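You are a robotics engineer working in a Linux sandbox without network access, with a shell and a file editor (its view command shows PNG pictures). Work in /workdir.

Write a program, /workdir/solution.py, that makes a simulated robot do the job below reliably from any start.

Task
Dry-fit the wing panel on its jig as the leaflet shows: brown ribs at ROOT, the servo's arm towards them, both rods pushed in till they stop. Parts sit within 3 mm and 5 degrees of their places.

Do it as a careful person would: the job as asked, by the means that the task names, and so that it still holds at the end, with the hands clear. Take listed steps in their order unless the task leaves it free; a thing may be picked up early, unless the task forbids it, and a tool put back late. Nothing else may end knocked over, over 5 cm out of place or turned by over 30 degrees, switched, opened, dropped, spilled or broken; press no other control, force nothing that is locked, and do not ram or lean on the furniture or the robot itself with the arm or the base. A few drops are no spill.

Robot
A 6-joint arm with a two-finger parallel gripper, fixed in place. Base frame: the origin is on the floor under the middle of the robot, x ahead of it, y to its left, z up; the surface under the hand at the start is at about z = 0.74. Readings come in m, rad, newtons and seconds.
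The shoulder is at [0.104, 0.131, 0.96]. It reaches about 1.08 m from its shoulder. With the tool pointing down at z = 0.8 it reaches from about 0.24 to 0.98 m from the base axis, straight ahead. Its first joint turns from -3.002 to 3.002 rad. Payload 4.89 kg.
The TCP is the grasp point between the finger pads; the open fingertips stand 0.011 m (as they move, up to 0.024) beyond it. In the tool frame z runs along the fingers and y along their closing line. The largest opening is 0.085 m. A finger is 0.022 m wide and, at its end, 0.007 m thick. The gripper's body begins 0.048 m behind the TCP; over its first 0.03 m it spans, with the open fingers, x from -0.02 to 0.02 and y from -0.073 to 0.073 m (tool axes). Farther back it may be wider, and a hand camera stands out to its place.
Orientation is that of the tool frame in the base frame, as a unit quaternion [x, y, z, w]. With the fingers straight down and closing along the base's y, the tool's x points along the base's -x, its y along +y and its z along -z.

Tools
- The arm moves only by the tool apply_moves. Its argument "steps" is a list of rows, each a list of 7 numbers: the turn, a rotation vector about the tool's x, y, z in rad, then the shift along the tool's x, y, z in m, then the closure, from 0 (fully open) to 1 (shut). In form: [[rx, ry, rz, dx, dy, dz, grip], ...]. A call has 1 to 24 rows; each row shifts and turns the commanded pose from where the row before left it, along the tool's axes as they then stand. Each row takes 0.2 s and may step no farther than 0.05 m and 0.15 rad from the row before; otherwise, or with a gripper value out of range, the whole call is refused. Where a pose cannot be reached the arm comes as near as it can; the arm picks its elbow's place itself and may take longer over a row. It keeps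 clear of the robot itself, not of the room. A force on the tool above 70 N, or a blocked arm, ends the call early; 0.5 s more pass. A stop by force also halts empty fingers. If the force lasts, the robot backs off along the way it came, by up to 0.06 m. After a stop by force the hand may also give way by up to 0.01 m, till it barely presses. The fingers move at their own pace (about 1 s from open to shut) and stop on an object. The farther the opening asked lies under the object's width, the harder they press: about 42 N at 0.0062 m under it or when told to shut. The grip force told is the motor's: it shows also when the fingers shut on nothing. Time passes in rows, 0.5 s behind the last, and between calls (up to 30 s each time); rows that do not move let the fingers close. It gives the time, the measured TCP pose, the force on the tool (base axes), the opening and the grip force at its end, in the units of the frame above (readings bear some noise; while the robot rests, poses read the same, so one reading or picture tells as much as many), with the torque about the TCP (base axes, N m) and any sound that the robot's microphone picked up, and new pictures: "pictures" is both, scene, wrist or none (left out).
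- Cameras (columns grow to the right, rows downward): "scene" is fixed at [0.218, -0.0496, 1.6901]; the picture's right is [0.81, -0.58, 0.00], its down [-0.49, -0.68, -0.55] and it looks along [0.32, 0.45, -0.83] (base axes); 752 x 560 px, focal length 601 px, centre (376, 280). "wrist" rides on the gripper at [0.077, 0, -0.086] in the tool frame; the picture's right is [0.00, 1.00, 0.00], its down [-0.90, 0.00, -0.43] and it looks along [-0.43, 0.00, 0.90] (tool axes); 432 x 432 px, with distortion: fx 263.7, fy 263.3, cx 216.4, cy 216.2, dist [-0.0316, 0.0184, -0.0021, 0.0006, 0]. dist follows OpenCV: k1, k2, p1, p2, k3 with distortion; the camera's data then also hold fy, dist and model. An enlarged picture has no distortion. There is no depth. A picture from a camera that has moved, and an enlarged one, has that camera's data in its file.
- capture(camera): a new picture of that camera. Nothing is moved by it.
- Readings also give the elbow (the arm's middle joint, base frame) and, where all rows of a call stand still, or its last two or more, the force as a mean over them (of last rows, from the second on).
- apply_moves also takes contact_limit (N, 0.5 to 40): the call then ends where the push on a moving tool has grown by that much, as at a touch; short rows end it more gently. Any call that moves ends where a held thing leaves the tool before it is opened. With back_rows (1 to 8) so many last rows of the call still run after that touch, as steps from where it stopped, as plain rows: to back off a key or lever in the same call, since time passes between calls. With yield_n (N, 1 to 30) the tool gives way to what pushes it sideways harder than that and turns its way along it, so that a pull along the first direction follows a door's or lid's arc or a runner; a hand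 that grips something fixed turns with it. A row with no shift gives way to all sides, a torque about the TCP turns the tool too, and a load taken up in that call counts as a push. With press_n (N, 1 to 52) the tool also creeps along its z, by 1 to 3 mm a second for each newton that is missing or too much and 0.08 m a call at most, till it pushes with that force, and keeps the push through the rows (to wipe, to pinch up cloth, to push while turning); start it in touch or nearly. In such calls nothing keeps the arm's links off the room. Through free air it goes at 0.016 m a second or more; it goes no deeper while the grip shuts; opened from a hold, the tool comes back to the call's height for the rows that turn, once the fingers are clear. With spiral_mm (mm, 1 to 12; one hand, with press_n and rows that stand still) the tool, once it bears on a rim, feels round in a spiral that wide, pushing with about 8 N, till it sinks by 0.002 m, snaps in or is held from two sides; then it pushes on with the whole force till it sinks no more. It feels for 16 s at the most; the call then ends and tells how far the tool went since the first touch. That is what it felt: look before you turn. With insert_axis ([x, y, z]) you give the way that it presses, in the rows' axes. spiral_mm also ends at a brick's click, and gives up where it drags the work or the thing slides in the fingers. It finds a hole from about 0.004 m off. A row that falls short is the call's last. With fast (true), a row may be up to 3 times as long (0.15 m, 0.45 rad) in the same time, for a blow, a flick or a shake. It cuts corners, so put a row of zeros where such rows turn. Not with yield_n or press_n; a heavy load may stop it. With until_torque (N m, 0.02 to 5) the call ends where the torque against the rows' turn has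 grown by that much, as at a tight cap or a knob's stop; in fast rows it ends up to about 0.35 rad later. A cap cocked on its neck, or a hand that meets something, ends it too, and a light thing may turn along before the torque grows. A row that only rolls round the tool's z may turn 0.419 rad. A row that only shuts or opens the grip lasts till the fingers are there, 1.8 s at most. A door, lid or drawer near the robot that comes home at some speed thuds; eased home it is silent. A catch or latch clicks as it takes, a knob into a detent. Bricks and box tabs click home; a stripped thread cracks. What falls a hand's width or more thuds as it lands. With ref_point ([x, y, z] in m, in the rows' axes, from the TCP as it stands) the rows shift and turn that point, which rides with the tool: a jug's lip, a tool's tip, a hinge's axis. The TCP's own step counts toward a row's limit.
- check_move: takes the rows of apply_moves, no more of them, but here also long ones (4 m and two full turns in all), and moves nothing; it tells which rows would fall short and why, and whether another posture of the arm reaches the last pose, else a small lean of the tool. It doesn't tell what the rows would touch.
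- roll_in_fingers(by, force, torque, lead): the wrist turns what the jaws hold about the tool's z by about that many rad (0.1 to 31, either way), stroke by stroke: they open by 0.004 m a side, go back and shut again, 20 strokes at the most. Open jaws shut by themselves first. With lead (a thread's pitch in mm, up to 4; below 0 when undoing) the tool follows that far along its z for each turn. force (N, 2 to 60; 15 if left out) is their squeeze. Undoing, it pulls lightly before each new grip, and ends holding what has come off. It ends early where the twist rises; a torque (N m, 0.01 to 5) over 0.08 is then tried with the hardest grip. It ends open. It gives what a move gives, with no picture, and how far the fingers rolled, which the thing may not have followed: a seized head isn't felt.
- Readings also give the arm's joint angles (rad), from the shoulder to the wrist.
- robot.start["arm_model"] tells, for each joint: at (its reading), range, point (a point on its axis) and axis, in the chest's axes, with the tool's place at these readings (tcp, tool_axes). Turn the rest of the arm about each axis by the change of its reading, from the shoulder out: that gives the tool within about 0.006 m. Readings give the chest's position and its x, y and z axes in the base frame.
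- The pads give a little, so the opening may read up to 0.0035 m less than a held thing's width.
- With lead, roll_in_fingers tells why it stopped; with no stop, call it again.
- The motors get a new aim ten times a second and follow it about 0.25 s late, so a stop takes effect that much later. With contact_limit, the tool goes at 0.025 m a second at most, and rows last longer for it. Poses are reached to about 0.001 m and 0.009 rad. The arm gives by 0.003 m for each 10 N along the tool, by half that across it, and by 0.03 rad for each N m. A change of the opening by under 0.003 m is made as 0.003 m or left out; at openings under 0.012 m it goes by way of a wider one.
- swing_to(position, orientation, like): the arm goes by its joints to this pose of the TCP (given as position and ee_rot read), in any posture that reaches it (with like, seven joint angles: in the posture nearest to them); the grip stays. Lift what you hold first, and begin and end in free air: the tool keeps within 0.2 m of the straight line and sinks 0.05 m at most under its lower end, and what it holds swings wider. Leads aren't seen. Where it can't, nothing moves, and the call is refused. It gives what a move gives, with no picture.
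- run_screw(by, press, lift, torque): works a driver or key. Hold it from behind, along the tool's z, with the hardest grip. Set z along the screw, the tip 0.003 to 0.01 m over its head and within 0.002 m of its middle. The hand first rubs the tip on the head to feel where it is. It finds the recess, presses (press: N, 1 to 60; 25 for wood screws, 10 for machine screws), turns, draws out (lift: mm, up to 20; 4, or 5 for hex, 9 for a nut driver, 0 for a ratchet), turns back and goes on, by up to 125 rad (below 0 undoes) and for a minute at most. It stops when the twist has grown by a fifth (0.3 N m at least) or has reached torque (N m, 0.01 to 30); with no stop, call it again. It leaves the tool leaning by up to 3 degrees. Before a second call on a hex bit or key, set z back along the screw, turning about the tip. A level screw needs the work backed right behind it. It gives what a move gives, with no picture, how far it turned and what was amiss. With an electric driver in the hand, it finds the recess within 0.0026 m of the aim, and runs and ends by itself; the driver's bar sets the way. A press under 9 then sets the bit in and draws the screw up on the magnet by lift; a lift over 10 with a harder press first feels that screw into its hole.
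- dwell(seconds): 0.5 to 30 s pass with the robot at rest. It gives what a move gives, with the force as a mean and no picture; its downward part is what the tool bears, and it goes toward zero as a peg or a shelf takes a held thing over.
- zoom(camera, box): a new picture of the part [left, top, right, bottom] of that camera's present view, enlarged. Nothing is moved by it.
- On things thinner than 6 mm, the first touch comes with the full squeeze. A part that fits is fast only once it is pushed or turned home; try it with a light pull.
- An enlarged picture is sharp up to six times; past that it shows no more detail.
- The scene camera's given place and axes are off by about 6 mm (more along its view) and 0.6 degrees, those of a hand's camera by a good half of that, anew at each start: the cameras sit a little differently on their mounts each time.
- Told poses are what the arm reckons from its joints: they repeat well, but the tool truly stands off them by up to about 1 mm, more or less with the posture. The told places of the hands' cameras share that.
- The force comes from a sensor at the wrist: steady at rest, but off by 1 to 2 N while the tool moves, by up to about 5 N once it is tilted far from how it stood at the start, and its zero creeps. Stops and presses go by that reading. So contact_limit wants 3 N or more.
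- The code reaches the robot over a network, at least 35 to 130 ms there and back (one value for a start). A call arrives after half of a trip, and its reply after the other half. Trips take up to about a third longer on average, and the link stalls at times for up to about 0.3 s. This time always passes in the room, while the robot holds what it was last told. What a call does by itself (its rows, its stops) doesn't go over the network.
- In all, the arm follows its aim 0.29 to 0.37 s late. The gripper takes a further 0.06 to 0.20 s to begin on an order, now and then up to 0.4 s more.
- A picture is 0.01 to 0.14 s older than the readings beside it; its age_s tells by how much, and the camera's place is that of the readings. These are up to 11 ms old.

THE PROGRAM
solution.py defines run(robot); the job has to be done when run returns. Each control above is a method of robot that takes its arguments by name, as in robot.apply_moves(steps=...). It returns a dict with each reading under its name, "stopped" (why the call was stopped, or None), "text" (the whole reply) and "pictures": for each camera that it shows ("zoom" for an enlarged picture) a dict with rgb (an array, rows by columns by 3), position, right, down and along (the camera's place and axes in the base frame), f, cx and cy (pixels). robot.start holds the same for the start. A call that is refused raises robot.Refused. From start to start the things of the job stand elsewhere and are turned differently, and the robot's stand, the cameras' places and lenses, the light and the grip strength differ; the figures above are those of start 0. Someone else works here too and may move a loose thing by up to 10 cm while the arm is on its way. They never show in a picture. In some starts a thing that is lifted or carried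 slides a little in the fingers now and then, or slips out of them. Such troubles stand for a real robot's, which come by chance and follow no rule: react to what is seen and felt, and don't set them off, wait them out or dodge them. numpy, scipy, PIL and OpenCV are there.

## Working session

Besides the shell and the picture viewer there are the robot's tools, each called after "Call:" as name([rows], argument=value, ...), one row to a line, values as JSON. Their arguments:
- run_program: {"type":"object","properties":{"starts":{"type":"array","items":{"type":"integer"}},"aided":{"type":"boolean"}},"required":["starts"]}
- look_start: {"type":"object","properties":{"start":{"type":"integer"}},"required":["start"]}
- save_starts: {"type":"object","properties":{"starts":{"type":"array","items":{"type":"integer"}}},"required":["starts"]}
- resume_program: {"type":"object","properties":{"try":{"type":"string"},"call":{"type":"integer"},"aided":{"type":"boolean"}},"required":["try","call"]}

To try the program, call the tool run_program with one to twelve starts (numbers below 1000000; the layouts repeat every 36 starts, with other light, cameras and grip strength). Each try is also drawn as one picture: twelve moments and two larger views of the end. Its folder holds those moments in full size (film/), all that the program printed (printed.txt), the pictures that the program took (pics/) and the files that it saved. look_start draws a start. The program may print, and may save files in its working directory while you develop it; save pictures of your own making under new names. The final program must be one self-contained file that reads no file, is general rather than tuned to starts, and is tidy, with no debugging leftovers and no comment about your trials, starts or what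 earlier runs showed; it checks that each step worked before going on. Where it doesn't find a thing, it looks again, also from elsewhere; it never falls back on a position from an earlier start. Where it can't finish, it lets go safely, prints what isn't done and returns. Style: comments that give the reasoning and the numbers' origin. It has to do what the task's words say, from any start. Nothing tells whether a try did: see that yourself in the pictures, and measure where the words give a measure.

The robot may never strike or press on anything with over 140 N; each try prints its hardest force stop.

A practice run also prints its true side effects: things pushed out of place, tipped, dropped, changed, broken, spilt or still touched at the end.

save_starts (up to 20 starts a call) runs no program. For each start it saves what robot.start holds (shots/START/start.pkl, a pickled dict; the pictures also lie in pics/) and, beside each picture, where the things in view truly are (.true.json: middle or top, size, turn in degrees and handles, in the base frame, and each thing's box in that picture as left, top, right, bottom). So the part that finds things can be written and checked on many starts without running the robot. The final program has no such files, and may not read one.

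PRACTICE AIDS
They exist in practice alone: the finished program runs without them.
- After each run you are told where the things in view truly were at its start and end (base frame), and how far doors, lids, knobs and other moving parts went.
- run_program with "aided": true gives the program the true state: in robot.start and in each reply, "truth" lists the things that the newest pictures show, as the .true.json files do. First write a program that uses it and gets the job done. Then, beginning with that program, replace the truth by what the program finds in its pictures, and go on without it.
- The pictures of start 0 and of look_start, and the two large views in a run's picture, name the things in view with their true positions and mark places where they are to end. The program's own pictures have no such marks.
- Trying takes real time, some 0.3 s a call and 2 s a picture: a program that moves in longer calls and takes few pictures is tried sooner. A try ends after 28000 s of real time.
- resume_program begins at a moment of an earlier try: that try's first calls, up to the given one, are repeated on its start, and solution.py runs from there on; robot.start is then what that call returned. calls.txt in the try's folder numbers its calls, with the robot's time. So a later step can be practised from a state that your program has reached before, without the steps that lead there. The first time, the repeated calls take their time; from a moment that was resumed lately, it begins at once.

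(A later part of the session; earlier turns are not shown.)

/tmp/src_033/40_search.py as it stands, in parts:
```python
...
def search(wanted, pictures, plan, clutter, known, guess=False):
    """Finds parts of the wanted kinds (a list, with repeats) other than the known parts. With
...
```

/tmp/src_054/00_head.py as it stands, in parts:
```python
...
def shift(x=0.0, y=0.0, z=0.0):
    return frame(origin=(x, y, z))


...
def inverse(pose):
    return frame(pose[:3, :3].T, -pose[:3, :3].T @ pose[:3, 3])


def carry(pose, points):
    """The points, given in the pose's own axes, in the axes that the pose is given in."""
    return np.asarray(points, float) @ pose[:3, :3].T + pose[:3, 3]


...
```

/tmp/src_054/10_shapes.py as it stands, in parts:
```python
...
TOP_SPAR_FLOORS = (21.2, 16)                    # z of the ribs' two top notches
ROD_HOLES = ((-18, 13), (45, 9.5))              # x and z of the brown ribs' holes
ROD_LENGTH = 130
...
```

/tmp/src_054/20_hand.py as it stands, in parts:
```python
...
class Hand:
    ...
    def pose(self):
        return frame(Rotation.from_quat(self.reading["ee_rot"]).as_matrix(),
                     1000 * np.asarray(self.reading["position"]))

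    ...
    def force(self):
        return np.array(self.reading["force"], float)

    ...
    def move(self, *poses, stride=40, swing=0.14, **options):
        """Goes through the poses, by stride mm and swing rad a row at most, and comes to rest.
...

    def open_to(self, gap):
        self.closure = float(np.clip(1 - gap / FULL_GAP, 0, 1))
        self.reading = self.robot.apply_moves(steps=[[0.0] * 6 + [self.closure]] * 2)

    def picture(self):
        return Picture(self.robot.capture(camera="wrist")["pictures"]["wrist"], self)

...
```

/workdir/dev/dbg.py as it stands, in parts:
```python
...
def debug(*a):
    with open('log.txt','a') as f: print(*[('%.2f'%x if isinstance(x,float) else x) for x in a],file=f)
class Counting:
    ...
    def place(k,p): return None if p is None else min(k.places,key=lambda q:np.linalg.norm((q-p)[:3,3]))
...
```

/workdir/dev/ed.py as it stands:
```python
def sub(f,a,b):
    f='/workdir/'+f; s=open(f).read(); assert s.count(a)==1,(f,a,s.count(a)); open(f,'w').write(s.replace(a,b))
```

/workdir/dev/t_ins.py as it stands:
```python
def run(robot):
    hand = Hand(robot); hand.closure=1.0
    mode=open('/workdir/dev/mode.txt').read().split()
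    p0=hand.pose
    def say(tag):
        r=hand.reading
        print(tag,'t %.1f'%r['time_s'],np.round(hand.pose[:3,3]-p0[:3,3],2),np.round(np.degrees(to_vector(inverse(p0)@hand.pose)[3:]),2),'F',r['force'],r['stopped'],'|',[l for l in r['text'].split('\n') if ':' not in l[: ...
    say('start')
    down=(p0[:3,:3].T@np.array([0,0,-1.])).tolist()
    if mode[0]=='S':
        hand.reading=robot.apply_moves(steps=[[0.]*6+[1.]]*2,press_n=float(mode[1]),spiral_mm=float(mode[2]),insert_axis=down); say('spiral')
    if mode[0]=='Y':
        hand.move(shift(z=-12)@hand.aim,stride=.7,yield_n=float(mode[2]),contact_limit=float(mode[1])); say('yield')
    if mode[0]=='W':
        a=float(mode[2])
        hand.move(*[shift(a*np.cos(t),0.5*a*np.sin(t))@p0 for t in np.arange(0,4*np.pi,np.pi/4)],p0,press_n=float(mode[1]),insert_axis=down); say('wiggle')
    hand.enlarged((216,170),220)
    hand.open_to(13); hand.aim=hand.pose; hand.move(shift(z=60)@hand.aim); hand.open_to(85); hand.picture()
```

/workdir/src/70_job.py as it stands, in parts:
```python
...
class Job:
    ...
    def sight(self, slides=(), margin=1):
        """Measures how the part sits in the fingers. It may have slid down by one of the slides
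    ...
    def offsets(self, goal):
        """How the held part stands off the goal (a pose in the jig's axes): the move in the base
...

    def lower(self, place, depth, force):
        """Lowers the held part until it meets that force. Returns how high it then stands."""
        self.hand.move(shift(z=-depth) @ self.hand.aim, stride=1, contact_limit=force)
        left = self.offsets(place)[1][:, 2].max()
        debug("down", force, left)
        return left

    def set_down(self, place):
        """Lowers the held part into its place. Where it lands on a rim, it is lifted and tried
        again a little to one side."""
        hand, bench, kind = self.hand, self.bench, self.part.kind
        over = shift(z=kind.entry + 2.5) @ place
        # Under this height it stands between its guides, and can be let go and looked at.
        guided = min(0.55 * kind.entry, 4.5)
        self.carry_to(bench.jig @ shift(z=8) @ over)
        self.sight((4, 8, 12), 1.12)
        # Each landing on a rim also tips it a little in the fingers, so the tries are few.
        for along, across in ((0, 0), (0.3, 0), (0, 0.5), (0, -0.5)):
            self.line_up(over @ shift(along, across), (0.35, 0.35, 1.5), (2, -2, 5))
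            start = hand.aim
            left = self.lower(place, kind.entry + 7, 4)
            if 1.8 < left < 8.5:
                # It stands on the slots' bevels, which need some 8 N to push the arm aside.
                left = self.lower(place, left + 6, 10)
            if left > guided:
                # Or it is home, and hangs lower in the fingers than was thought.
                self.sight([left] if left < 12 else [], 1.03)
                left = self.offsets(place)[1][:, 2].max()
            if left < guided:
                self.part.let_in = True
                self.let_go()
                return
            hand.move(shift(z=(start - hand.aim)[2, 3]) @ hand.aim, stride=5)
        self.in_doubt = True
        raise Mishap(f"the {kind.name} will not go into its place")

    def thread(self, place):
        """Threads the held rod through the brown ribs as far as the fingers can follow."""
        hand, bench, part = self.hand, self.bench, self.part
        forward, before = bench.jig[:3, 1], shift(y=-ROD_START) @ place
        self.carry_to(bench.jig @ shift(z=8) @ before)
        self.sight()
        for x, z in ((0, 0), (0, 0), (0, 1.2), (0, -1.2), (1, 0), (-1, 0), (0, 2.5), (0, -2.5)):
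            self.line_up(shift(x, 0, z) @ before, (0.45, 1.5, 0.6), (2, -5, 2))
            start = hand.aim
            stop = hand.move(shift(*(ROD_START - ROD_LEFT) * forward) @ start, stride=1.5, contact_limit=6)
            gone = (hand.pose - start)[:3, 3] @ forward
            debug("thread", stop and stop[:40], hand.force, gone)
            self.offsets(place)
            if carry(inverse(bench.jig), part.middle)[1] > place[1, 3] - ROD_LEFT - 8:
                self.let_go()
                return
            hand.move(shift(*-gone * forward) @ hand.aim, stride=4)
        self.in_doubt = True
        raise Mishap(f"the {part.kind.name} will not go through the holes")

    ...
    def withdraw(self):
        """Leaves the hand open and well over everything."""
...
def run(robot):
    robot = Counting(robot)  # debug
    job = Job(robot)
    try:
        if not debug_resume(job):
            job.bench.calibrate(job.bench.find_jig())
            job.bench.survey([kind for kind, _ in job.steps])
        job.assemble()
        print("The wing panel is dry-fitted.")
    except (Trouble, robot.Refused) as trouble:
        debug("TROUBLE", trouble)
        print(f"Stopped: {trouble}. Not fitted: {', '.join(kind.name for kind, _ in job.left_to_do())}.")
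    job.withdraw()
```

Call:
resume_program(try="054_start74", call=372)

```text
start 74: the program ran to its end; ended at 608 s after 6 calls; force stops 0; side effects: none; picture: runs/056_start74/film.png
truly, at the start (base frame, m): tip plate middle [0.569, 0.672, 0.766], turned -90.0 degrees; pale rib middle [0.569, 0.817, 0.762], turned -90.0 degrees; pale rib middle [0.569, 0.788, 0.762], turned -90.0 degrees; pale rib middle [0.569, 0.73, 0.762], turned -90.0 degrees; pale rib middle [0.569, 0.701, 0.762], turned -90.0 degrees; pale rib middle [0.569, 0.614, 0.762], turned -90.0 degrees; root rib middle [0.569, 0.759, 0.762], turned -90.0 degrees; root rib middle [0.569, 0.643, 0.762], turned -90.0 degrees; slotted spar middle [0.577, 0.151, 0.756], turned -5.0 degrees; slotted spar middle [0.555, 0.191, 0.747], turned -1.0 degrees; leading edge strip middle [0.644, 0.086, 0.76], turned 0.0 degrees; trailing edge strip middle [0.793, -0.053, 0.746], turned -174.0 degrees; top spar middle [0.644, 0.024, 0.755], turned 0.0 degrees; top spar middle [0.644, -0.007, 0.755], turned 0.0 degrees; wing joiner rod middle [0.717, 0.275, 0.764], turned -90.0 degrees; locating rod middle [0.751, 0.275, 0.763], turned -90.0 degrees
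truly, at the end (base frame, m): tip plate middle [0.569, 0.672, 0.766], turned -90.0 degrees; pale rib middle [0.569, 0.817, 0.762], turned -90.0 degrees; pale rib middle [0.569, 0.788, 0.762], turned -90.0 degrees; pale rib middle [0.569, 0.73, 0.762], turned -90.0 degrees; pale rib middle [0.576, 0.358, 0.772], turned -90.0 degrees; pale rib middle [0.575, 0.314, 0.772], turned -90.0 degrees; root rib middle [0.575, 0.27, 0.772], turned -90.0 degrees; root rib middle [0.575, 0.226, 0.772], turned -90.0 degrees; slotted spar middle [0.603, 0.38, 0.765], turned 90.0 degrees; slotted spar middle [0.543, 0.38, 0.765], turned 90.0 degrees; leading edge strip middle [0.498, 0.38, 0.766], turned -90.0 degrees; trailing edge strip middle [0.653, 0.38, 0.764], turned -90.0 degrees; top spar middle [0.644, 0.024, 0.755], turned 0.0 degrees; top spar middle [0.644, -0.007, 0.755], turned 0.0 degrees; wing joiner rod middle [0.717, 0.275, 0.764], turned -90.0 degrees; locating rod middle [0.751, 0.275, 0.763], turned -90.0 degrees
start t 597.2 [0. 0. 0.] [0. 0. 0.] F [-0.2, 0.3, 0.5] stopped in row 11: the force on the tool changed by as much as was asked; the commanded pose now lies on the row's line, as far along as the tool got | ["joints allow a turn about the tool's z of: [2.618, -3.316]"]
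spiral t 602.5 [ -0.6  -0.6 -11.5] [-0.11 -1.6  -0.12] F [-0.2, 0.1, 0.3] stopped in row 2: it sank and bears again, or is held from two sides; the commanded pose is now the measured one | ["joints allow a turn about the tool's z of: [2.618, -3.316]", 'the tool went since the first touch: [-0.0002, 0.0001, -0.011]']
```

Call:
resume_program(try="054_start72", call=698)

```text
start 72: the program ran to its end; ended at 1098 s after 6 calls; force stops 0; side effects: none; picture: runs/057_start72/film.png
truly, at the start (base frame, m): tip plate middle [0.569, 0.722, 0.766], turned -90.0 degrees; pale rib middle [0.569, 0.867, 0.762], turned -90.0 degrees; pale rib middle [0.569, 0.838, 0.762], turned -90.0 degrees; pale rib middle [0.569, 0.78, 0.762], turned -90.0 degrees; pale rib middle [0.569, 0.751, 0.762], turned -90.0 degrees; pale rib middle [0.569, 0.664, 0.762], turned -90.0 degrees; root rib middle [0.569, 0.809, 0.762], turned -90.0 degrees; root rib middle [0.569, 0.693, 0.762], turned -90.0 degrees; slotted spar middle [0.583, 0.221, 0.742], turned -9.0 degrees; slotted spar middle [0.704, 0.074, 0.756], turned -1.0 degrees; leading edge strip middle [0.644, 0.136, 0.76], turned 0.0 degrees; trailing edge strip middle [0.644, 0.105, 0.758], turned 0.0 degrees; top spar middle [0.563, -0.032, 0.743], turned -173.0 degrees; top spar middle [0.644, 0.043, 0.755], turned 0.0 degrees; wing joiner rod middle [0.717, 0.325, 0.764], turned -90.0 degrees; locating rod middle [0.751, 0.325, 0.763], turned -90.0 degrees
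truly, at the end (base frame, m): tip plate middle [0.575, 0.583, 0.776], turned -90.0 degrees; pale rib middle [0.575, 0.54, 0.772], turned -90.0 degrees; pale rib middle [0.575, 0.496, 0.772], turned -90.0 degrees; pale rib middle [0.575, 0.452, 0.772], turned -90.0 degrees; pale rib middle [0.575, 0.408, 0.772], turned -90.0 degrees; pale rib middle [0.576, 0.364, 0.772], turned -90.0 degrees; root rib middle [0.576, 0.32, 0.772], turned -90.0 degrees; root rib middle [0.575, 0.275, 0.772], turned -90.0 degrees; slotted spar middle [0.603, 0.43, 0.765], turned 90.0 degrees; slotted spar middle [0.543, 0.43, 0.765], turned 90.0 degrees; leading edge strip middle [0.498, 0.43, 0.766], turned -90.0 degrees; trailing edge strip middle [0.653, 0.43, 0.764], turned -90.0 degrees; top spar middle [0.563, -0.032, 0.743], turned -173.0 degrees; top spar middle [0.543, 0.424, 0.79], turned -90.0 degrees; wing joiner rod middle [0.717, 0.325, 0.764], turned -90.0 degrees; locating rod middle [0.751, 0.325, 0.763], turned -90.0 degrees
start t 1074.9 [0. 0. 0.] [0. 0. 0.] F [0.4, -0.1, 1.2] stopped in row 8: the force on the tool changed by as much as was asked; the commanded pose now lies on the row's line, as far along as the tool got | ["joints allow a turn about the tool's z of: [1.047, -5.061]"]
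spiral t 1092.2 [-0.6 -1.  -0.5] [-0.32 -0.49 -0.08] F [2.4, 0.5, 6.9] None | ["joints allow a turn about the tool's z of: [1.047, -5.061]", 'the tool went since the first touch: [-0.0004, -0.0012, -0.0003]']
```

Call:
resume_program(try="054_start72", call=379)

```text
start 72: the program ran to its end; ended at 586 s after 6 calls; force stops 0; side effects: none; picture: runs/058_start72/film.png
truly, at the start (base frame, m): tip plate middle [0.569, 0.722, 0.766], turned -90.0 degrees; pale rib middle [0.569, 0.867, 0.762], turned -90.0 degrees; pale rib middle [0.569, 0.838, 0.762], turned -90.0 degrees; pale rib middle [0.569, 0.78, 0.762], turned -90.0 degrees; pale rib middle [0.569, 0.751, 0.762], turned -90.0 degrees; pale rib middle [0.569, 0.664, 0.762], turned -90.0 degrees; root rib middle [0.569, 0.809, 0.762], turned -90.0 degrees; root rib middle [0.569, 0.693, 0.762], turned -90.0 degrees; slotted spar middle [0.583, 0.221, 0.742], turned -9.0 degrees; slotted spar middle [0.704, 0.074, 0.756], turned -1.0 degrees; leading edge strip middle [0.644, 0.136, 0.76], turned 0.0 degrees; trailing edge strip middle [0.644, 0.105, 0.758], turned 0.0 degrees; top spar middle [0.563, -0.032, 0.743], turned -173.0 degrees; top spar middle [0.644, 0.043, 0.755], turned 0.0 degrees; wing joiner rod middle [0.717, 0.325, 0.764], turned -90.0 degrees; locating rod middle [0.751, 0.325, 0.763], turned -90.0 degrees
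truly, at the end (base frame, m): root rib middle [0.575, 0.275, 0.772], turned -90.0 degrees; slotted spar middle [0.603, 0.43, 0.765], turned 90.0 degrees; slotted spar middle [0.543, 0.43, 0.765], turned 90.0 degrees; leading edge strip middle [0.498, 0.43, 0.766], turned -90.0 degrees; trailing edge strip middle [0.652, 0.43, 0.764], turned -90.0 degrees; top spar middle [0.563, -0.032, 0.743], turned -173.0 degrees; top spar middle [0.644, 0.043, 0.755], turned 0.0 degrees; wing joiner rod middle [0.717, 0.325, 0.764], turned -90.0 degrees; locating rod middle [0.751, 0.325, 0.763], turned -90.0 degrees; servo mount middle [0.573, 0.43, 0.772], turned -90.0 degrees; flat wing servo middle [0.573, 0.428, 0.784], turned -90.0 degrees; wing leaflet middle [0.888, 0.49, 0.873], turned -90.0 degrees; standard servo middle [0.674, -0.085, 0.763], turned -86.0 degrees; standard servo middle [0.68, -0.147, 0.763], turned -97.0 degrees
start t 574.7 [0. 0. 0.] [0. 0. 0.] F [0.4, 0.0, 1.3] stopped in row 15: the force on the tool changed by as much as was asked; the commanded pose now lies on the row's line, as far along as the tool got | ["joints allow a turn about the tool's z of: [2.793, -3.316]"]
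spiral t 581.7 [-2.2 -0.5 -8.1] [ 0.    1.72 -0.12] F [1.3, 0.1, 0.7] stopped in row 2: it sank and bears again, or is held from two sides; the commanded pose is now the measured one | ["joints allow a turn about the tool's z of: [2.793, -3.316]", 'the tool went since the first touch: [-0.0019, -0.0005, -0.0077]']
```

```bash
cd /workdir; python3 - <<'EOF'
import glob,re,numpy as np
rows=[]
for f in sorted(glob.glob('runs/0[2-5]*/log.txt')):
    if f<'runs/026': continue
    L=open(f).read().split('\n'); kind=None
    for i,l in enumerate(L):
        if l.startswith('====='): kind=l.split()[1]
        if l.startswith('thread'):
            prev=[x for x in L[i-3:i] if 'miss' in x]
            if not prev: continue
            m=re.search(r'\] (\S+) miss \[(.*?)\] \[(.*?)\]',prev[-1]); nx=re.search(r'\] (\S+) miss \[(.*?)\]',L[i+1])
            if not m or not nx: continue
            rows.append((kind,f[5:17],float(l.split()[-1]),float(m[1]),np.array(m[2].split(),float)[[0,2]],np.array(m[3].split(),float)[[0,2]],float(nx[1]),np.array(nx[2].split(),float)[[0,2]]))
for k in('black','steel'):
    R=[r for r in rows if r[0]==k]; ok=[r for r in R if r[2]>62]
    print(k,len(R),len(ok),'ok before',np.mean([r[4] for r in ok],0).round(2),np.std([r[4] for r in ok],0).round(2),'after',np.mean([r[7] for r in ok],0).round(2),np.std([r[7] for r in ok],0).round(2))
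    for r in R:
        if r[2]<=62: print('  ',*r[1:])
    print('  score before',np.round([r[3] for r in ok],1))
EOF
```

```text
black 50 15 ok before [-0.07  0.02] [0.3 0.3] after [-0.12 -0.52] [0.38 1.11]
   028_start37/ 10.04 0.0 [-0.06  0.02] [0.06 0.09] 0.0 [0.42 0.84]
   028_start37/ 9.67 0.0 [0.3  0.05] [0.11 0.35] 0.0 [0.38 0.56]
   028_start37/ 9.69 0.0 [ 0.18 -0.27] [0.07 0.32] 0.0 [0.   1.45]
   028_start37/ 9.74 0.0 [-0.14  0.23] [0.1 0.2] 0.0 [ 0.22 -0.37]
   028_start37/ 9.66 0.0 [-0.35 -0.06] [0.11 0.21] 0.0 [0.96 0.47]
   028_start37/ 10.22 0.0 [0.37 0.42] [0.1  0.18] 0.0 [-0.5   0.76]
   028_start37/ 9.88 0.0 [-0.12 -0.18] [0.11 0.19] 0.0 [-0.12  2.94]
   028_start37/ 10.2 0.0 [-0.32  0.32] [0.11 0.18] 0.0 [ 0.07 -1.55]
   028_start37/ 9.99 0.0 [-0.08 -0.21] [0.18 0.04] 0.0 [0.58 0.64]
   028_start37/ 9.49 0.0 [0.08 0.08] [0.18 0.03] 0.0 [0.17 0.66]
   028_start37/ 10.28 0.0 [-0.01 -0.02] [0.24 0.39] 0.0 [0.14 1.73]
   028_start37/ 9.59 0.0 [0.14 0.01] [0.19 0.04] 0.0 [ 0.21 -0.7 ]
   028_start37/ 9.76 0.0 [-0.28  0.05] [0.15 0.11] 0.0 [0.62 0.07]
   028_start37/ 10.01 0.0 [ 0.12 -0.06] [0.14 0.09] 0.0 [-0.61  0.43]
   028_start37/ 10.14 0.0 [ 0.13 -0.34] [0.1 0.1] 0.0 [-0.14  2.95]
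   028_start37/ 9.57 0.0 [-0.01  0.4 ] [0.05 0.09] 0.0 [-0.08 -1.88]
   028_start37/ 9.51 0.0 [-0.12  0.09] [0.14 0.28] 0.0 [-0.22  0.47]
   028_start37/ 9.05 0.0 [-0.02  0.1 ] [0.14 0.3 ] 0.0 [0.27 0.41]
   028_start37/ 9.24 0.0 [0.19 0.02] [0.16 0.33] 0.0 [0.18 1.74]
   028_start37/ 9.11 0.0 [0.07 0.2 ] [0.16 0.3 ] 0.0 [ 0.2  -0.68]
   028_start37/ 9.1 0.0 [ 0.26 -0.01] [0.17 0.3 ] 0.0 [1.51 0.43]
   028_start37/ 9.34 0.0 [-0.22  0.01] [0.17 0.32] 0.0 [-0.61  0.33]
   028_start37/ 9.54 0.0 [0.29 0.4 ] [0.14 0.31] 0.0 [0.49 2.53]
   041_start46/ 10.19 0.0 [0.02 0.45] [0.28 0.02] 0.0 [-0.12  0.48]
   041_start46/ 11.12 0.0 [-0.18  0.32] [0.12 0.02] 0.0 [0.13 0.41]
   041_start46/ 10.85 0.0 [ 0.02 -0.18] [0.12 0.02] 0.0 [0.24 1.68]
   041_start46/ 10.69 0.0 [0.32 0.02] [0.13 0.02] 0.0 [-0.09 -1.13]
   041_start46/ 10.98 0.0 [ 0.03 -0.  ] [0.12 0.01] 0.0 [ 1.29 -0.29]
   041_start46/ 10.38 0.0 [ 0.33 -0.1 ] [0.12 0.01] 0.0 [-0.46  0.23]
   041_start46/ 10.94 0.0 [ 0.14 -0.28] [0.12 0.02] 0.0 [-0.11  2.42]
   054_start74/ 53.14 0.0 [-0.22  0.31] [0.15 0.01] 0.0 [-0.31  1.06]
   054_start74/ 53.65 0.0 [0.15 0.01] [0.14 0.01] 0.0 [-0.44  0.85]
   054_start74/ 8.95 0.0 [ 0.12 -0.48] [0.13 0.02] 0.0 [-0.01  0.61]
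   054_start77/ 9.48 0.0 [-0.22  0.58] [0.01 0.02] 0.0 [-0.52  0.87]
   054_start78/ 54.7 0.0 [0.25 0.46] [0.12 0.04] 0.5 [0.01 0.66]
  score before [0.  0.  0.  0.  0.5 0.  0.  0.  0.3 0.  0.  0.3 0.  0.  0. ]
steel 15 15 ok before [0.08 0.15] [0.23 0.28] after [-0.07 -0.21] [0.24 0.35]
  score before [0.  0.  0.3 0.3 0.4 0.  0.  0.6 0.3 0.  0.1 0.4 0.  0.  0. ]
```

```bash
cd /workdir; python3 dev/sum.py 028_start37 041_start46 -w900 | grep -A6 'black rod' | cut -c1-700; sed -i "s/    down=(p0\[:3,:3\].T@np.array(\[0,0,-1.\])).tolist()/    down=(p0[:3,:3].T@np.array([0,1.,0] if len(mode)>3 else [0,0,-1.])).tolist()/" dev/t_ins.py; sed -i "s/    hand.enlarged((216,170),220)/    if len(mode)>3: hand.aim=hand.pose; hand.move(shift(y=178+18-hand.pose[1,3])@hand.aim,stride=1.5,contact_limit=6); say('on')\n    hand.enlarged((216,170),220)/" dev/t_ins.py; cat src/00_head.py src/10_shapes.py src/15_kinds.py src/20_hand.py dev/t_ins.py > solution.py; echo S 8 3 y > dev/mode.txt
```

```text
= black rod 700 672.46
  704 (138 -101 13) h90 t1 e.28 ERR7: ! fingers shut on nothing at the black rod x x ? 
  736 (142 -104 5) h90 t0 e.29: SLID -4.08 th10 th9 th9 th9 th9 th10 th9 th10 ! black rod will not go through the holes 
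  812 (-164 0 -13) h90 t0 e.38: SLID -3.99 th9 th9 th10 th9 th9 th10 th10 th9 ! black rod will not go through the holes 
  892 (-165 0 -13) h90 t0 e.36: SLID -4.28 th9 th9 th9 th9 th9 th9 th9 th69 push 
  986 (-17 -131 11) h-89 t1 e.46 m1.7:
= steel rod 986 964.97
  990 (176 -105 4) h90 t0 e.31: th68 push 
  1022 (45 -130 8) h90 t0 e.39 m2.4: push 
  1032 (45 -130 8) h-89 t0 e.36 m2.2:
--
= black rod 1687
  1691 (142 -104 6) h89 t0 e.35: DROP !lost ? 
  1724 (15 -204 3) h81 t18 e.42 ERR4: th10 th11 th10 th10 th10 th10 th10 th68 push 
  1803 (-18 -130 11) h89 t1 e.51 m2.5:
= steel rod 1803
  1807 (176 -104 5) h89 t0 e.36: 
  1836 (176 -104 5) h89 t0 e.37: th68 push 
```

Call:
resume_program(try="054_start74", call=858)

```text
start 74: the program ran to its end; ended at 1323 s after 7 calls; force stops 0; side effects: none; picture: runs/059_start74/film.png
truly, at the start (base frame, m): tip plate middle [0.569, 0.672, 0.766], turned -90.0 degrees; pale rib middle [0.569, 0.817, 0.762], turned -90.0 degrees; pale rib middle [0.569, 0.788, 0.762], turned -90.0 degrees; pale rib middle [0.569, 0.73, 0.762], turned -90.0 degrees; pale rib middle [0.569, 0.701, 0.762], turned -90.0 degrees; pale rib middle [0.569, 0.614, 0.762], turned -90.0 degrees; root rib middle [0.569, 0.759, 0.762], turned -90.0 degrees; root rib middle [0.569, 0.643, 0.762], turned -90.0 degrees; slotted spar middle [0.577, 0.151, 0.756], turned -5.0 degrees; slotted spar middle [0.555, 0.191, 0.747], turned -1.0 degrees; leading edge strip middle [0.644, 0.086, 0.76], turned 0.0 degrees; trailing edge strip middle [0.793, -0.053, 0.746], turned -174.0 degrees; top spar middle [0.644, 0.024, 0.755], turned 0.0 degrees; top spar middle [0.644, -0.007, 0.755], turned 0.0 degrees; wing joiner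 rod middle [0.717, 0.275, 0.764], turned -90.0 degrees; locating rod middle [0.751, 0.275, 0.763], turned -90.0 degrees
truly, at the end (base frame, m): tip plate middle [0.575, 0.535, 0.776], turned -90.0 degrees; pale rib middle [0.576, 0.49, 0.772], turned -90.0 degrees; pale rib middle [0.576, 0.446, 0.772], turned -90.0 degrees; pale rib middle [0.576, 0.402, 0.772], turned -90.0 degrees; pale rib middle [0.576, 0.358, 0.772], turned -90.0 degrees; pale rib middle [0.576, 0.314, 0.772], turned -90.0 degrees; root rib middle [0.575, 0.27, 0.772], turned -90.0 degrees; root rib middle [0.575, 0.226, 0.772], turned -90.0 degrees; slotted spar middle [0.603, 0.38, 0.765], turned 90.0 degrees; slotted spar middle [0.543, 0.38, 0.765], turned 90.0 degrees; leading edge strip middle [0.498, 0.38, 0.766], turned -90.0 degrees; trailing edge strip middle [0.652, 0.38, 0.764], turned -90.0 degrees; top spar middle [0.543, 0.377, 0.782], turned -90.0 degrees; top spar middle [0.603, 0.375, 0.777], turned -90.0 degrees; wing joiner rod middle [0.557, 0.22, 0.77], turned -90.0 degrees; locating rod middle [0.751, 0.275, 0.763], turned -90.0 degrees
start t 1307.2 [0. 0. 0.] [0. 0. 0.] F [-0.1, -1.7, -0.8] stopped in row 15: the force on the tool changed by as much as was asked; the commanded pose now lies on the row's line, as far along as the tool got | ["joints allow a turn about the tool's z of: [4.538, -1.571]"]
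spiral t 1314.3 [ 0.  32.5 -1.4] [0.   0.65 0.  ] F [-0.1, -1.4, -0.9] stopped in row 2: it sank and bears again, or is held from two sides; the commanded pose is now the measured one | ["joints allow a turn about the tool's z of: [4.363, -1.571]", 'the tool went since the first touch: [0.0002, 0.0323, -0.0013]']
on t 1317.7 [ 0.6 15.5 -1.3] [0.   0.65 0.  ] F [-0.5, 1.0, -0.6] None | ["joints allow a turn about the tool's z of: [4.363, -1.571]"]
```

Call:
resume_program(try="054_start74", call=873)

```text
start 74: the program ran to its end; ended at 1367 s after 7 calls; force stops 0; side effects: none; picture: runs/060_start74/film.png
truly, at the start (base frame, m): tip plate middle [0.569, 0.672, 0.766], turned -90.0 degrees; pale rib middle [0.569, 0.817, 0.762], turned -90.0 degrees; pale rib middle [0.569, 0.788, 0.762], turned -90.0 degrees; pale rib middle [0.569, 0.73, 0.762], turned -90.0 degrees; pale rib middle [0.569, 0.701, 0.762], turned -90.0 degrees; pale rib middle [0.569, 0.614, 0.762], turned -90.0 degrees; root rib middle [0.569, 0.759, 0.762], turned -90.0 degrees; root rib middle [0.569, 0.643, 0.762], turned -90.0 degrees; slotted spar middle [0.577, 0.151, 0.756], turned -5.0 degrees; slotted spar middle [0.555, 0.191, 0.747], turned -1.0 degrees; leading edge strip middle [0.644, 0.086, 0.76], turned 0.0 degrees; trailing edge strip middle [0.793, -0.053, 0.746], turned -174.0 degrees; top spar middle [0.644, 0.024, 0.755], turned 0.0 degrees; top spar middle [0.644, -0.007, 0.755], turned 0.0 degrees; wing joiner rod middle [0.717, 0.275, 0.764], turned -90.0 degrees; locating rod middle [0.751, 0.275, 0.763], turned -90.0 degrees
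truly, at the end (base frame, m): tip plate middle [0.575, 0.534, 0.776], turned -90.0 degrees; pale rib middle [0.575, 0.49, 0.772], turned -90.0 degrees; pale rib middle [0.575, 0.446, 0.772], turned -90.0 degrees; pale rib middle [0.576, 0.402, 0.772], turned -90.0 degrees; pale rib middle [0.576, 0.358, 0.772], turned -90.0 degrees; pale rib middle [0.576, 0.314, 0.772], turned -90.0 degrees; root rib middle [0.576, 0.27, 0.772], turned -90.0 degrees; root rib middle [0.576, 0.226, 0.772], turned -90.0 degrees; slotted spar middle [0.603, 0.38, 0.765], turned 90.0 degrees; slotted spar middle [0.543, 0.38, 0.765], turned 90.0 degrees; leading edge strip middle [0.498, 0.38, 0.766], turned -90.0 degrees; trailing edge strip middle [0.652, 0.381, 0.764], turned -90.0 degrees; top spar middle [0.543, 0.377, 0.782], turned -90.0 degrees; top spar middle [0.603, 0.375, 0.777], turned -90.0 degrees; wing joiner rod middle [0.558, 0.221, 0.77], turned -89.0 degrees; locating rod middle [0.751, 0.275, 0.763], turned -90.0 degrees
start t 1336.8 [0. 0. 0.] [0. 0. 0.] F [-0.3, 0.5, -0.3] None | ["joints allow a turn about the tool's z of: [4.538, -1.571]"]
spiral t 1358.0 [ 2.7 35.4  6.6] [-3.41  1.45 -0.39] F [0.0, -6.4, -0.6] None | ["joints allow a turn about the tool's z of: [4.363, -1.571]", 'the tool went since the first touch: [0.0025, 0.0009, 0.0067]']
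on t 1361.5 [ 2.9 18.1  6.7] [-1.95  0.97 -0.48] F [-0.4, 0.6, -0.7] None | ["joints allow a turn about the tool's z of: [4.363, -1.571]"]
```

```bash
cd /workdir; cat > /tmp/e1.py <<'EOF'
import sys; sys.path.insert(0,'dev')
from ed import sub
sub('src/20_hand.py','''    def open_to(self, gap):
''','''    def feel_down(self, width, force):
        """Feels round, in a spiral so many mm wide, for where the tool sinks, and presses on."""
        self.reading = self.robot.apply_moves(steps=[[0.0] * 6 + [self.closure]] * 2, spiral_mm=width,
                                              press_n=force, insert_axis=(-self.pose[2, :3]).tolist())
        self.aim = self.pose

    def open_to(self, gap):
''')
sub('src/70_job.py','''    def lower(self, place, depth, force):
        """Lowers the held part until it meets that force. Returns how high it then stands."""
        self.hand.move(shift(z=-depth) @ self.hand.aim, stride=1, contact_limit=force)
        left = self.offsets(place)[1][:, 2].max()
        debug("down", force, left)
        return left
''','''    def height_over(self, place):
        left = self.offsets(place)[1][:, 2].max()
        debug("down", 0, left)
        return left

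    def press_in(self, place):
        """Lowers the held part until it touches, and works it past a rim. Returns how high it
        then stands over its place."""
        hand, kind = self.hand, self.part.kind
        hand.move(shift(z=-kind.entry - 7) @ hand.aim, stride=1, contact_limit=4)
        left = self.height_over(place)
        if not 1.8 < left < kind.entry + 1:
            return left
        # The slots' bevels need some 8 N to push the arm aside. A strip that stands on a rim is
        # mostly askew, which no spiral mends.
        if kind.solid.size[0] < 300:
            debug("SPIRAL")
            hand.feel_down(2, 10)
        else:
            hand.move(shift(z=-left - 6) @ hand.aim, stride=1, contact_limit=10)
        return self.height_over(place)
''')
sub('src/70_job.py','''            left = self.lower(place, kind.entry + 7, 4)
            if 1.8 < left < 8.5:
                # It stands on the slots' bevels, which need some 8 N to push the arm aside.
                left = self.lower(place, left + 6, 10)
            if left > guided:
                # Or it is home, and hangs lower in the fingers than was thought.
                self.sight([left] if left < 12 else [], 1.03)
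                left = self.offsets(place)[1][:, 2].max()
''','''            left = self.press_in(place)
            if left > guided:
                # It may be home all the same, and hang lower in the fingers than was thought.
                self.sight([left] if left < 12 else [], 1.03)
                left = self.height_over(place)
''')
sub('src/70_job.py','''        for x, z in ((0, 0), (0, 0), (0, 1.2), (0, -1.2), (1, 0), (-1, 0), (0, 2.5), (0, -2.5)):
''','''        # A rod's height in the fingers is the least sure, so most of the tries vary that.
        for x, z in ((0, 0), (0, -0.8), (0, 0.8), (0, -1.8), (1, 0), (-1, 0), (0, 2), (0, -2.8)):
''')
sub('src/70_job.py','stride=1.5, contact_limit=6)\n            gone','stride=1.5, contact_limit=5)\n            gone')
sub('src/10_shapes.py','ROD_HOLES = ((-18, 13), (45, 9.5)) ','ROD_HOLES = ((-18, 12.6), (45, 9.3))')
EOF
python3 /tmp/e1.py; grep -n ROD_HOLES src/10_shapes.py; dev/build.sh dev/dbg.py; cat dev/sum.py; echo 0 > dev/resume.txt
```

```text
123:ROD_HOLES = ((-18, 12.6), (45, 9.3))             # x and z of the brown ribs' holes
import sys,re,glob
# one block per part unless it went smoothly (a drop with a plain recovery counts as smooth with -q)
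Q='-q' in sys.argv; W=int(([a[2:] for a in sys.argv if a.startswith('-w')] or [900])[0])
for run in [a for a in sys.argv[1:] if a[0]!='-']:
  for d in sorted(glob.glob('/workdir/runs/'+run+'*')):
    txt=open(d+'/log.txt').read(); blocks=txt.split('===== ')
    print('##',d.split('/')[-1],'drops',txt.count('not between'),'TROUBLE' if 'TROUBLE' in txt else '')
    for b in blocks[1:]:
        L=[l for l in b.split('\n') if l and not re.match(r'match|bar|held|redness|hover|   jig|truth|FOUND|plan|grip|rest|touch|novelty|pressed',l)]
        seen=[l for l in L if l.startswith('seen')]
        if len(seen)<=2 and not any(re.match('MISHAP|refused|AUDIT|TROUBLE|STOP',l) for l in L) and sum(l.startswith(('down 4','thread')) for l in L)<=1: continue
        if Q and len(seen)<=6 and sum(l.startswith('refused') for l in L)<3 and not any(re.match('AUDIT|TROUBLE|drag|aside',l) or (l.startswith('MISHAP') and 'not between' not in l) for l in L): continue
        print('=',L[0]); out=[]
        for l in L[1:]:
            if l.startswith('seen'):
                m=re.match(r'seen (\d+) \[(.*?)\] (h\S+) tilt (\d+) (\S+) (\S+) mis (\S+) ?(TRUE (.{1,8}) \[(.*?)\])?',l)
                err=max(abs(float(x)) for x in m[10].split()) if m[10] else 0
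                out.append('\n  %s (%s) %s t%s e%s%s%s:'%(m[1],' '.join('%d'%float(x) for x in m[2].split()),m[3],m[4],m[5][1:],' m'+m[7] if float(m[7])<20 else '',' ERR%d'%err if err>2 and 'servo' not in L[0] else ''))
            elif l.startswith('down'): out.append('d'+l.split()[2][:-1])
            elif l.startswith('STOP') and ('left the' in l or 'dropped' in l): pass
            elif 'not between' in l: out.append('!lost')
            elif l.startswith('try'): out.append('?')
            elif l.startswith('refused'): out.append('x')
            elif l.startswith('thread'): out.append('th'+l.split()[-1][:-3])
            elif l.startswith('push'): out.append('push')
            elif l.startswith('DROP'): out.append('DROP')
            else: out.append(l.replace('MISHAP the','!')[:42])
        print(' '.join(out).replace('? x','x')[:W].lstrip('\n'))
```

```bash
cd /workdir; sed -i 's/^ROD_HOLES = ((-18, 12.6), (45, 9.3))  */ROD_HOLES = ((-18, 12.6), (45, 9.3))            /' src/10_shapes.py; sed -i "s/sum(l.startswith(('down 4','thread')) for l in L)<=1/sum(l.startswith(('down','thread')) for l in L)<=1/" dev/sum.py; dev/build.sh dev/dbg.py; ls runs/054_start74/s9*; grep '^92[0-9] \|^93[0-9] ' runs/054_start74/moves.txt | cut -c1-100
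```

```text
runs/054_start74/s91.pkl
runs/054_start74/s931.pkl
runs/054_start74/s97.pkl
920 apply_moves 7 {} t=1427.6 [620.4 197.1 833.7] gap 12.7 F [ 0.2  0.8 -1.1] T [-0.13  0.03 -0.01] 
921 apply_moves 2 {} t=1429.1 [620.4 197.1 833.7] gap 0.0 F [ 0.1  0.9 -0.8] T [-0.14  0.01 -0.02] 
922 apply_moves 7 {} t=1431.3 [620.8 136.2 805.6] gap 0.0 F [-0.4  0.9 -0.1] T [-0.14 -0.06 -0.01] 
923 apply_moves 11 {'contact_limit': 4} t=1434.2 [620.5 136.2 785.6] gap 0.0 F [-0.3  0.3 -0.4] T [-
924 apply_moves 24 {'contact_limit': 5} t=1439.8 [620.3 160.6 785.8] gap 0.0 F [-0.4  0.6 -1. ] T [-
925 apply_moves 18 {'contact_limit': 5} t=1443.6 [620.7 172.4 786. ] gap 0.0 F [-0.3 -1.4 -0.7] T [-
926 apply_moves 7 {} t=1445.8 [620.1 164.4 830.8] gap 0.0 F [ 0.3  0.8 -0.8] T [-0.12  0.05 -0.01] 
927 apply_moves 17 {} t=1450.0 [598.5 248.5 866.4] gap 0.0 F [-0.1  0.  -0.5] T [-0.01 -0.03 -0.02] 
928 apply_moves 2 {} t=1452.1 [598.6 248.5 866.4] gap 84.8 F [-0.2  0.3 -0.6] T [-0.05 -0.04 -0.01] 
930 apply_moves 9 {} t=1454.8 [719.7 249.3 890. ] gap 84.8 F [-0.5  0.7 -0.9] T [-0.13 -0.07 -0.02] 
932 apply_moves 11 {} t=1458.2 [552.5 379.  882. ] gap 84.8 F [-0.1  0.4 -0.3] T [-0.07 -0.02 -0.02]
934 apply_moves 9 {} t=1461.0 [672.7 381.1 906.6] gap 84.8 F [-0.4  0.2 -0.5] T [-0.05 -0.06 -0.03] 
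936 apply_moves 17 {} t=1465.4 [575.9 513.5 875.1] gap 84.8 F [ 0.2  0.8 -0.4] T [-0.12  0.   -0.02]
938 apply_moves 9 {} t=1468.1 [575.7 633.6 898.6] gap 84.8 F [-0.4  0.4 -0.6] T [-0.07 -0.06 -0.01] 
```

Call:
resume_program(try="054_start74", call=932)

```text
start 74: the program ran to its end; ended at 1598 s after 104 calls; force stops 0; side effects: none; picture: runs/061_start74/film.png
truly, at the start (base frame, m): tip plate middle [0.569, 0.672, 0.766], turned -90.0 degrees; pale rib middle [0.569, 0.817, 0.762], turned -90.0 degrees; pale rib middle [0.569, 0.788, 0.762], turned -90.0 degrees; pale rib middle [0.569, 0.73, 0.762], turned -90.0 degrees; pale rib middle [0.569, 0.701, 0.762], turned -90.0 degrees; pale rib middle [0.569, 0.614, 0.762], turned -90.0 degrees; root rib middle [0.569, 0.759, 0.762], turned -90.0 degrees; root rib middle [0.569, 0.643, 0.762], turned -90.0 degrees; slotted spar middle [0.577, 0.151, 0.756], turned -5.0 degrees; slotted spar middle [0.555, 0.191, 0.747], turned -1.0 degrees; leading edge strip middle [0.644, 0.086, 0.76], turned 0.0 degrees; trailing edge strip middle [0.793, -0.053, 0.746], turned -174.0 degrees; top spar middle [0.644, 0.024, 0.755], turned 0.0 degrees; top spar middle [0.644, -0.007, 0.755], turned 0.0 degrees; wing joiner rod middle [0.717, 0.275, 0.764], turned -90.0 degrees; locating rod middle [0.751, 0.275, 0.763], turned -90.0 degrees
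truly, at the end (base frame, m): tip plate middle [0.576, 0.535, 0.776], turned -90.0 degrees; pale rib middle [0.576, 0.49, 0.772], turned -90.0 degrees; pale rib middle [0.576, 0.446, 0.772], turned -90.0 degrees; pale rib middle [0.576, 0.402, 0.772], turned -90.0 degrees; pale rib middle [0.576, 0.358, 0.772], turned -90.0 degrees; pale rib middle [0.575, 0.315, 0.772], turned -90.0 degrees; root rib middle [0.575, 0.271, 0.772], turned -90.0 degrees; root rib middle [0.575, 0.227, 0.772], turned -90.0 degrees; slotted spar middle [0.603, 0.381, 0.765], turned 90.0 degrees; slotted spar middle [0.543, 0.381, 0.765], turned 90.0 degrees; leading edge strip middle [0.498, 0.381, 0.766], turned -90.0 degrees; trailing edge strip middle [0.653, 0.381, 0.764], turned -90.0 degrees; top spar middle [0.543, 0.375, 0.782], turned -90.0 degrees; top spar middle [0.603, 0.375, 0.777], turned -90.0 degrees; wing joiner rod middle [0.557, 0.247, 0.77], turned -90.0 degrees; locating rod middle [0.62, 0.248, 0.767], turned 90.0 degrees
The wing panel is dry-fitted.
```

```bash
cd /workdir; grep -v '^match\|^redness' runs/061_start74/log.txt | cut -c1-170; sed -n '/^97[0-9] /,/^98[5-9] /p' runs/061_start74/moves.txt | cut -c1-130 | head -20
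```

```text
resumed 0.60 /workdir/runs/054_start74/s931.pkl 932
===== resumed
===== steel rod 932
seen 936 [  44.6 -130.6    8.7] h-89 tilt 0 0.40 0.7024131 mis 2.4 
===== slotted spar 936
AUDIT top spar [0.7  2.32 0.49]
===== top spar 965
seen 971 [-32.2  -2.6  24.6] h-90 tilt 5 0.61 0.88933504 mis 2.4 
plan [543.16 338.02 797.48   0.     0.    89.35] 3.85 18.03 6.03
hover [-0.    0.06 -0.04  0.6   0.01 -0.04]
grip None 6.00 6.03 35.70 [-0.2  0.3 -0.3] [0.66 1.11 0.08]
held [-0.   -0.01 -0.01  0.    0.02 -0.08] 0.71 0.65 0.49 0.30
   jig [0.05 0.   0.03] 0.06 miss [-0.19 -0.01  8.07] [0.43 0.01 0.3 ]
   jig [0.07 0.01 0.06] 0.10 miss [ 0.09 -0.29 -0.3 ] [0.58 0.02 0.23]
   jig [0.07 0.01 0.06] 0.11 miss [ 0.25  0.23 -0.02] [0.78 0.03 0.43]
   jig [0.05 0.   0.04] 0.10 miss [0.48 0.04 0.15] [0.69 0.02 0.05]
   jig [0.09 0.   0.07] 0.11 miss [-0.71 -0.48 -0.08] [0.33 0.01 0.1 ]
   jig [0.02 0.   0.02] 0.03 miss [-0.03  0.37  0.43] [0.33 0.01 0.17]
   jig [0.12 0.   0.09] 0.17 miss [0.04 0.16 0.32] [0.3  0.01 0.31]
down 0 0.63
seen 1004 [-31.8  -5.   24.2] h-90 tilt 4 0.63 0.8983867 mis 0.6 
972 apply_moves 2 {} t=1511.7 [645.6 377.5 944.8] gap 18.0 F [-0.5  0.7 -0.5] T [-0.12 -0.08 -0.03] 
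973 apply_moves 17 {} t=1515.8 [543.  338.4 842.9] gap 18.0 F [-0.2  0.5 -0.5] T [-0.1  -0.04  0.  ] 
975 apply_moves 6 {'contact_limit': 5} t=1518.0 [543.4 338.6 819.9] gap 18.0 F [0.  0.9 0. ] T [-0.14  0.   -0.01] 
976 apply_moves 16 {'contact_limit': 4} t=1521.9 [543.6 338.7 797.5] gap 18.0 F [-0.3  0.4 -0.1] T [-0.06 -0.04 -0.02] 
978 apply_moves 2 {} t=1523.8 [543.7 338.6 797.6] gap 6.0 F [-0.2  0.3 -0.3] T [-0.09 -0.02  0.  ] 
979 apply_moves 8 {'contact_limit': 10} t=1526.2 [543.2 338.4 817.2] gap 6.0 F [-0.1  0.7 -1. ] T [-0.11 -0.02 -0.03] 
980 apply_moves 5 {} t=1528.0 [543.7 337.1 833. ] gap 6.0 F [-0.2  0.2 -0.5] T [-0.04 -0.03 -0.03] 
981 apply_moves 6 {'contact_limit': 6} t=1530.0 [543.3 336.6 816. ] gap 6.0 F [-0.5  0.6 -0.5] T [-0.1  -0.08 -0.01] 
984 apply_moves 3 {} t=1531.7 [543.5 336.3 807.2] gap 6.0 F [-0.3  0.6  0.1] T [-0.1  -0.05  0.  ] 
986 apply_moves 3 {} t=1533.2 [543.6 336.6 807.2] gap 6.0 F [ 0.1  0.9 -0.4] T [-0.14  0.01 -0.01] 
```

```bash
cd /workdir; cat >> dev/dbg.py <<'EOF'
def debug_end(job):
    h=job.hand; h.picture(); T=h.robot.truth
    if not T: return
    T=T['things'] if isinstance(T,dict) else T
    for t in T:
        if 'centre' in t: debug('END',t['name'],carry(inverse(job.bench.jig),np.array(t['centre'])*1000).round(1),t.get('yaw'),'tilt',t.get('tilt'))
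EOF
python3 - <<'EOF'
import sys; sys.path.insert(0,'dev')
from ed import sub
sub('src/70_job.py','''    job.withdraw()''','''    job.withdraw()
    debug_end(job)''')
EOF
sed -i "s/r'match|bar|/r'END|match|bar|/" dev/sum.py; dev/build.sh dev/dbg.py
```

```text
(no output)
```

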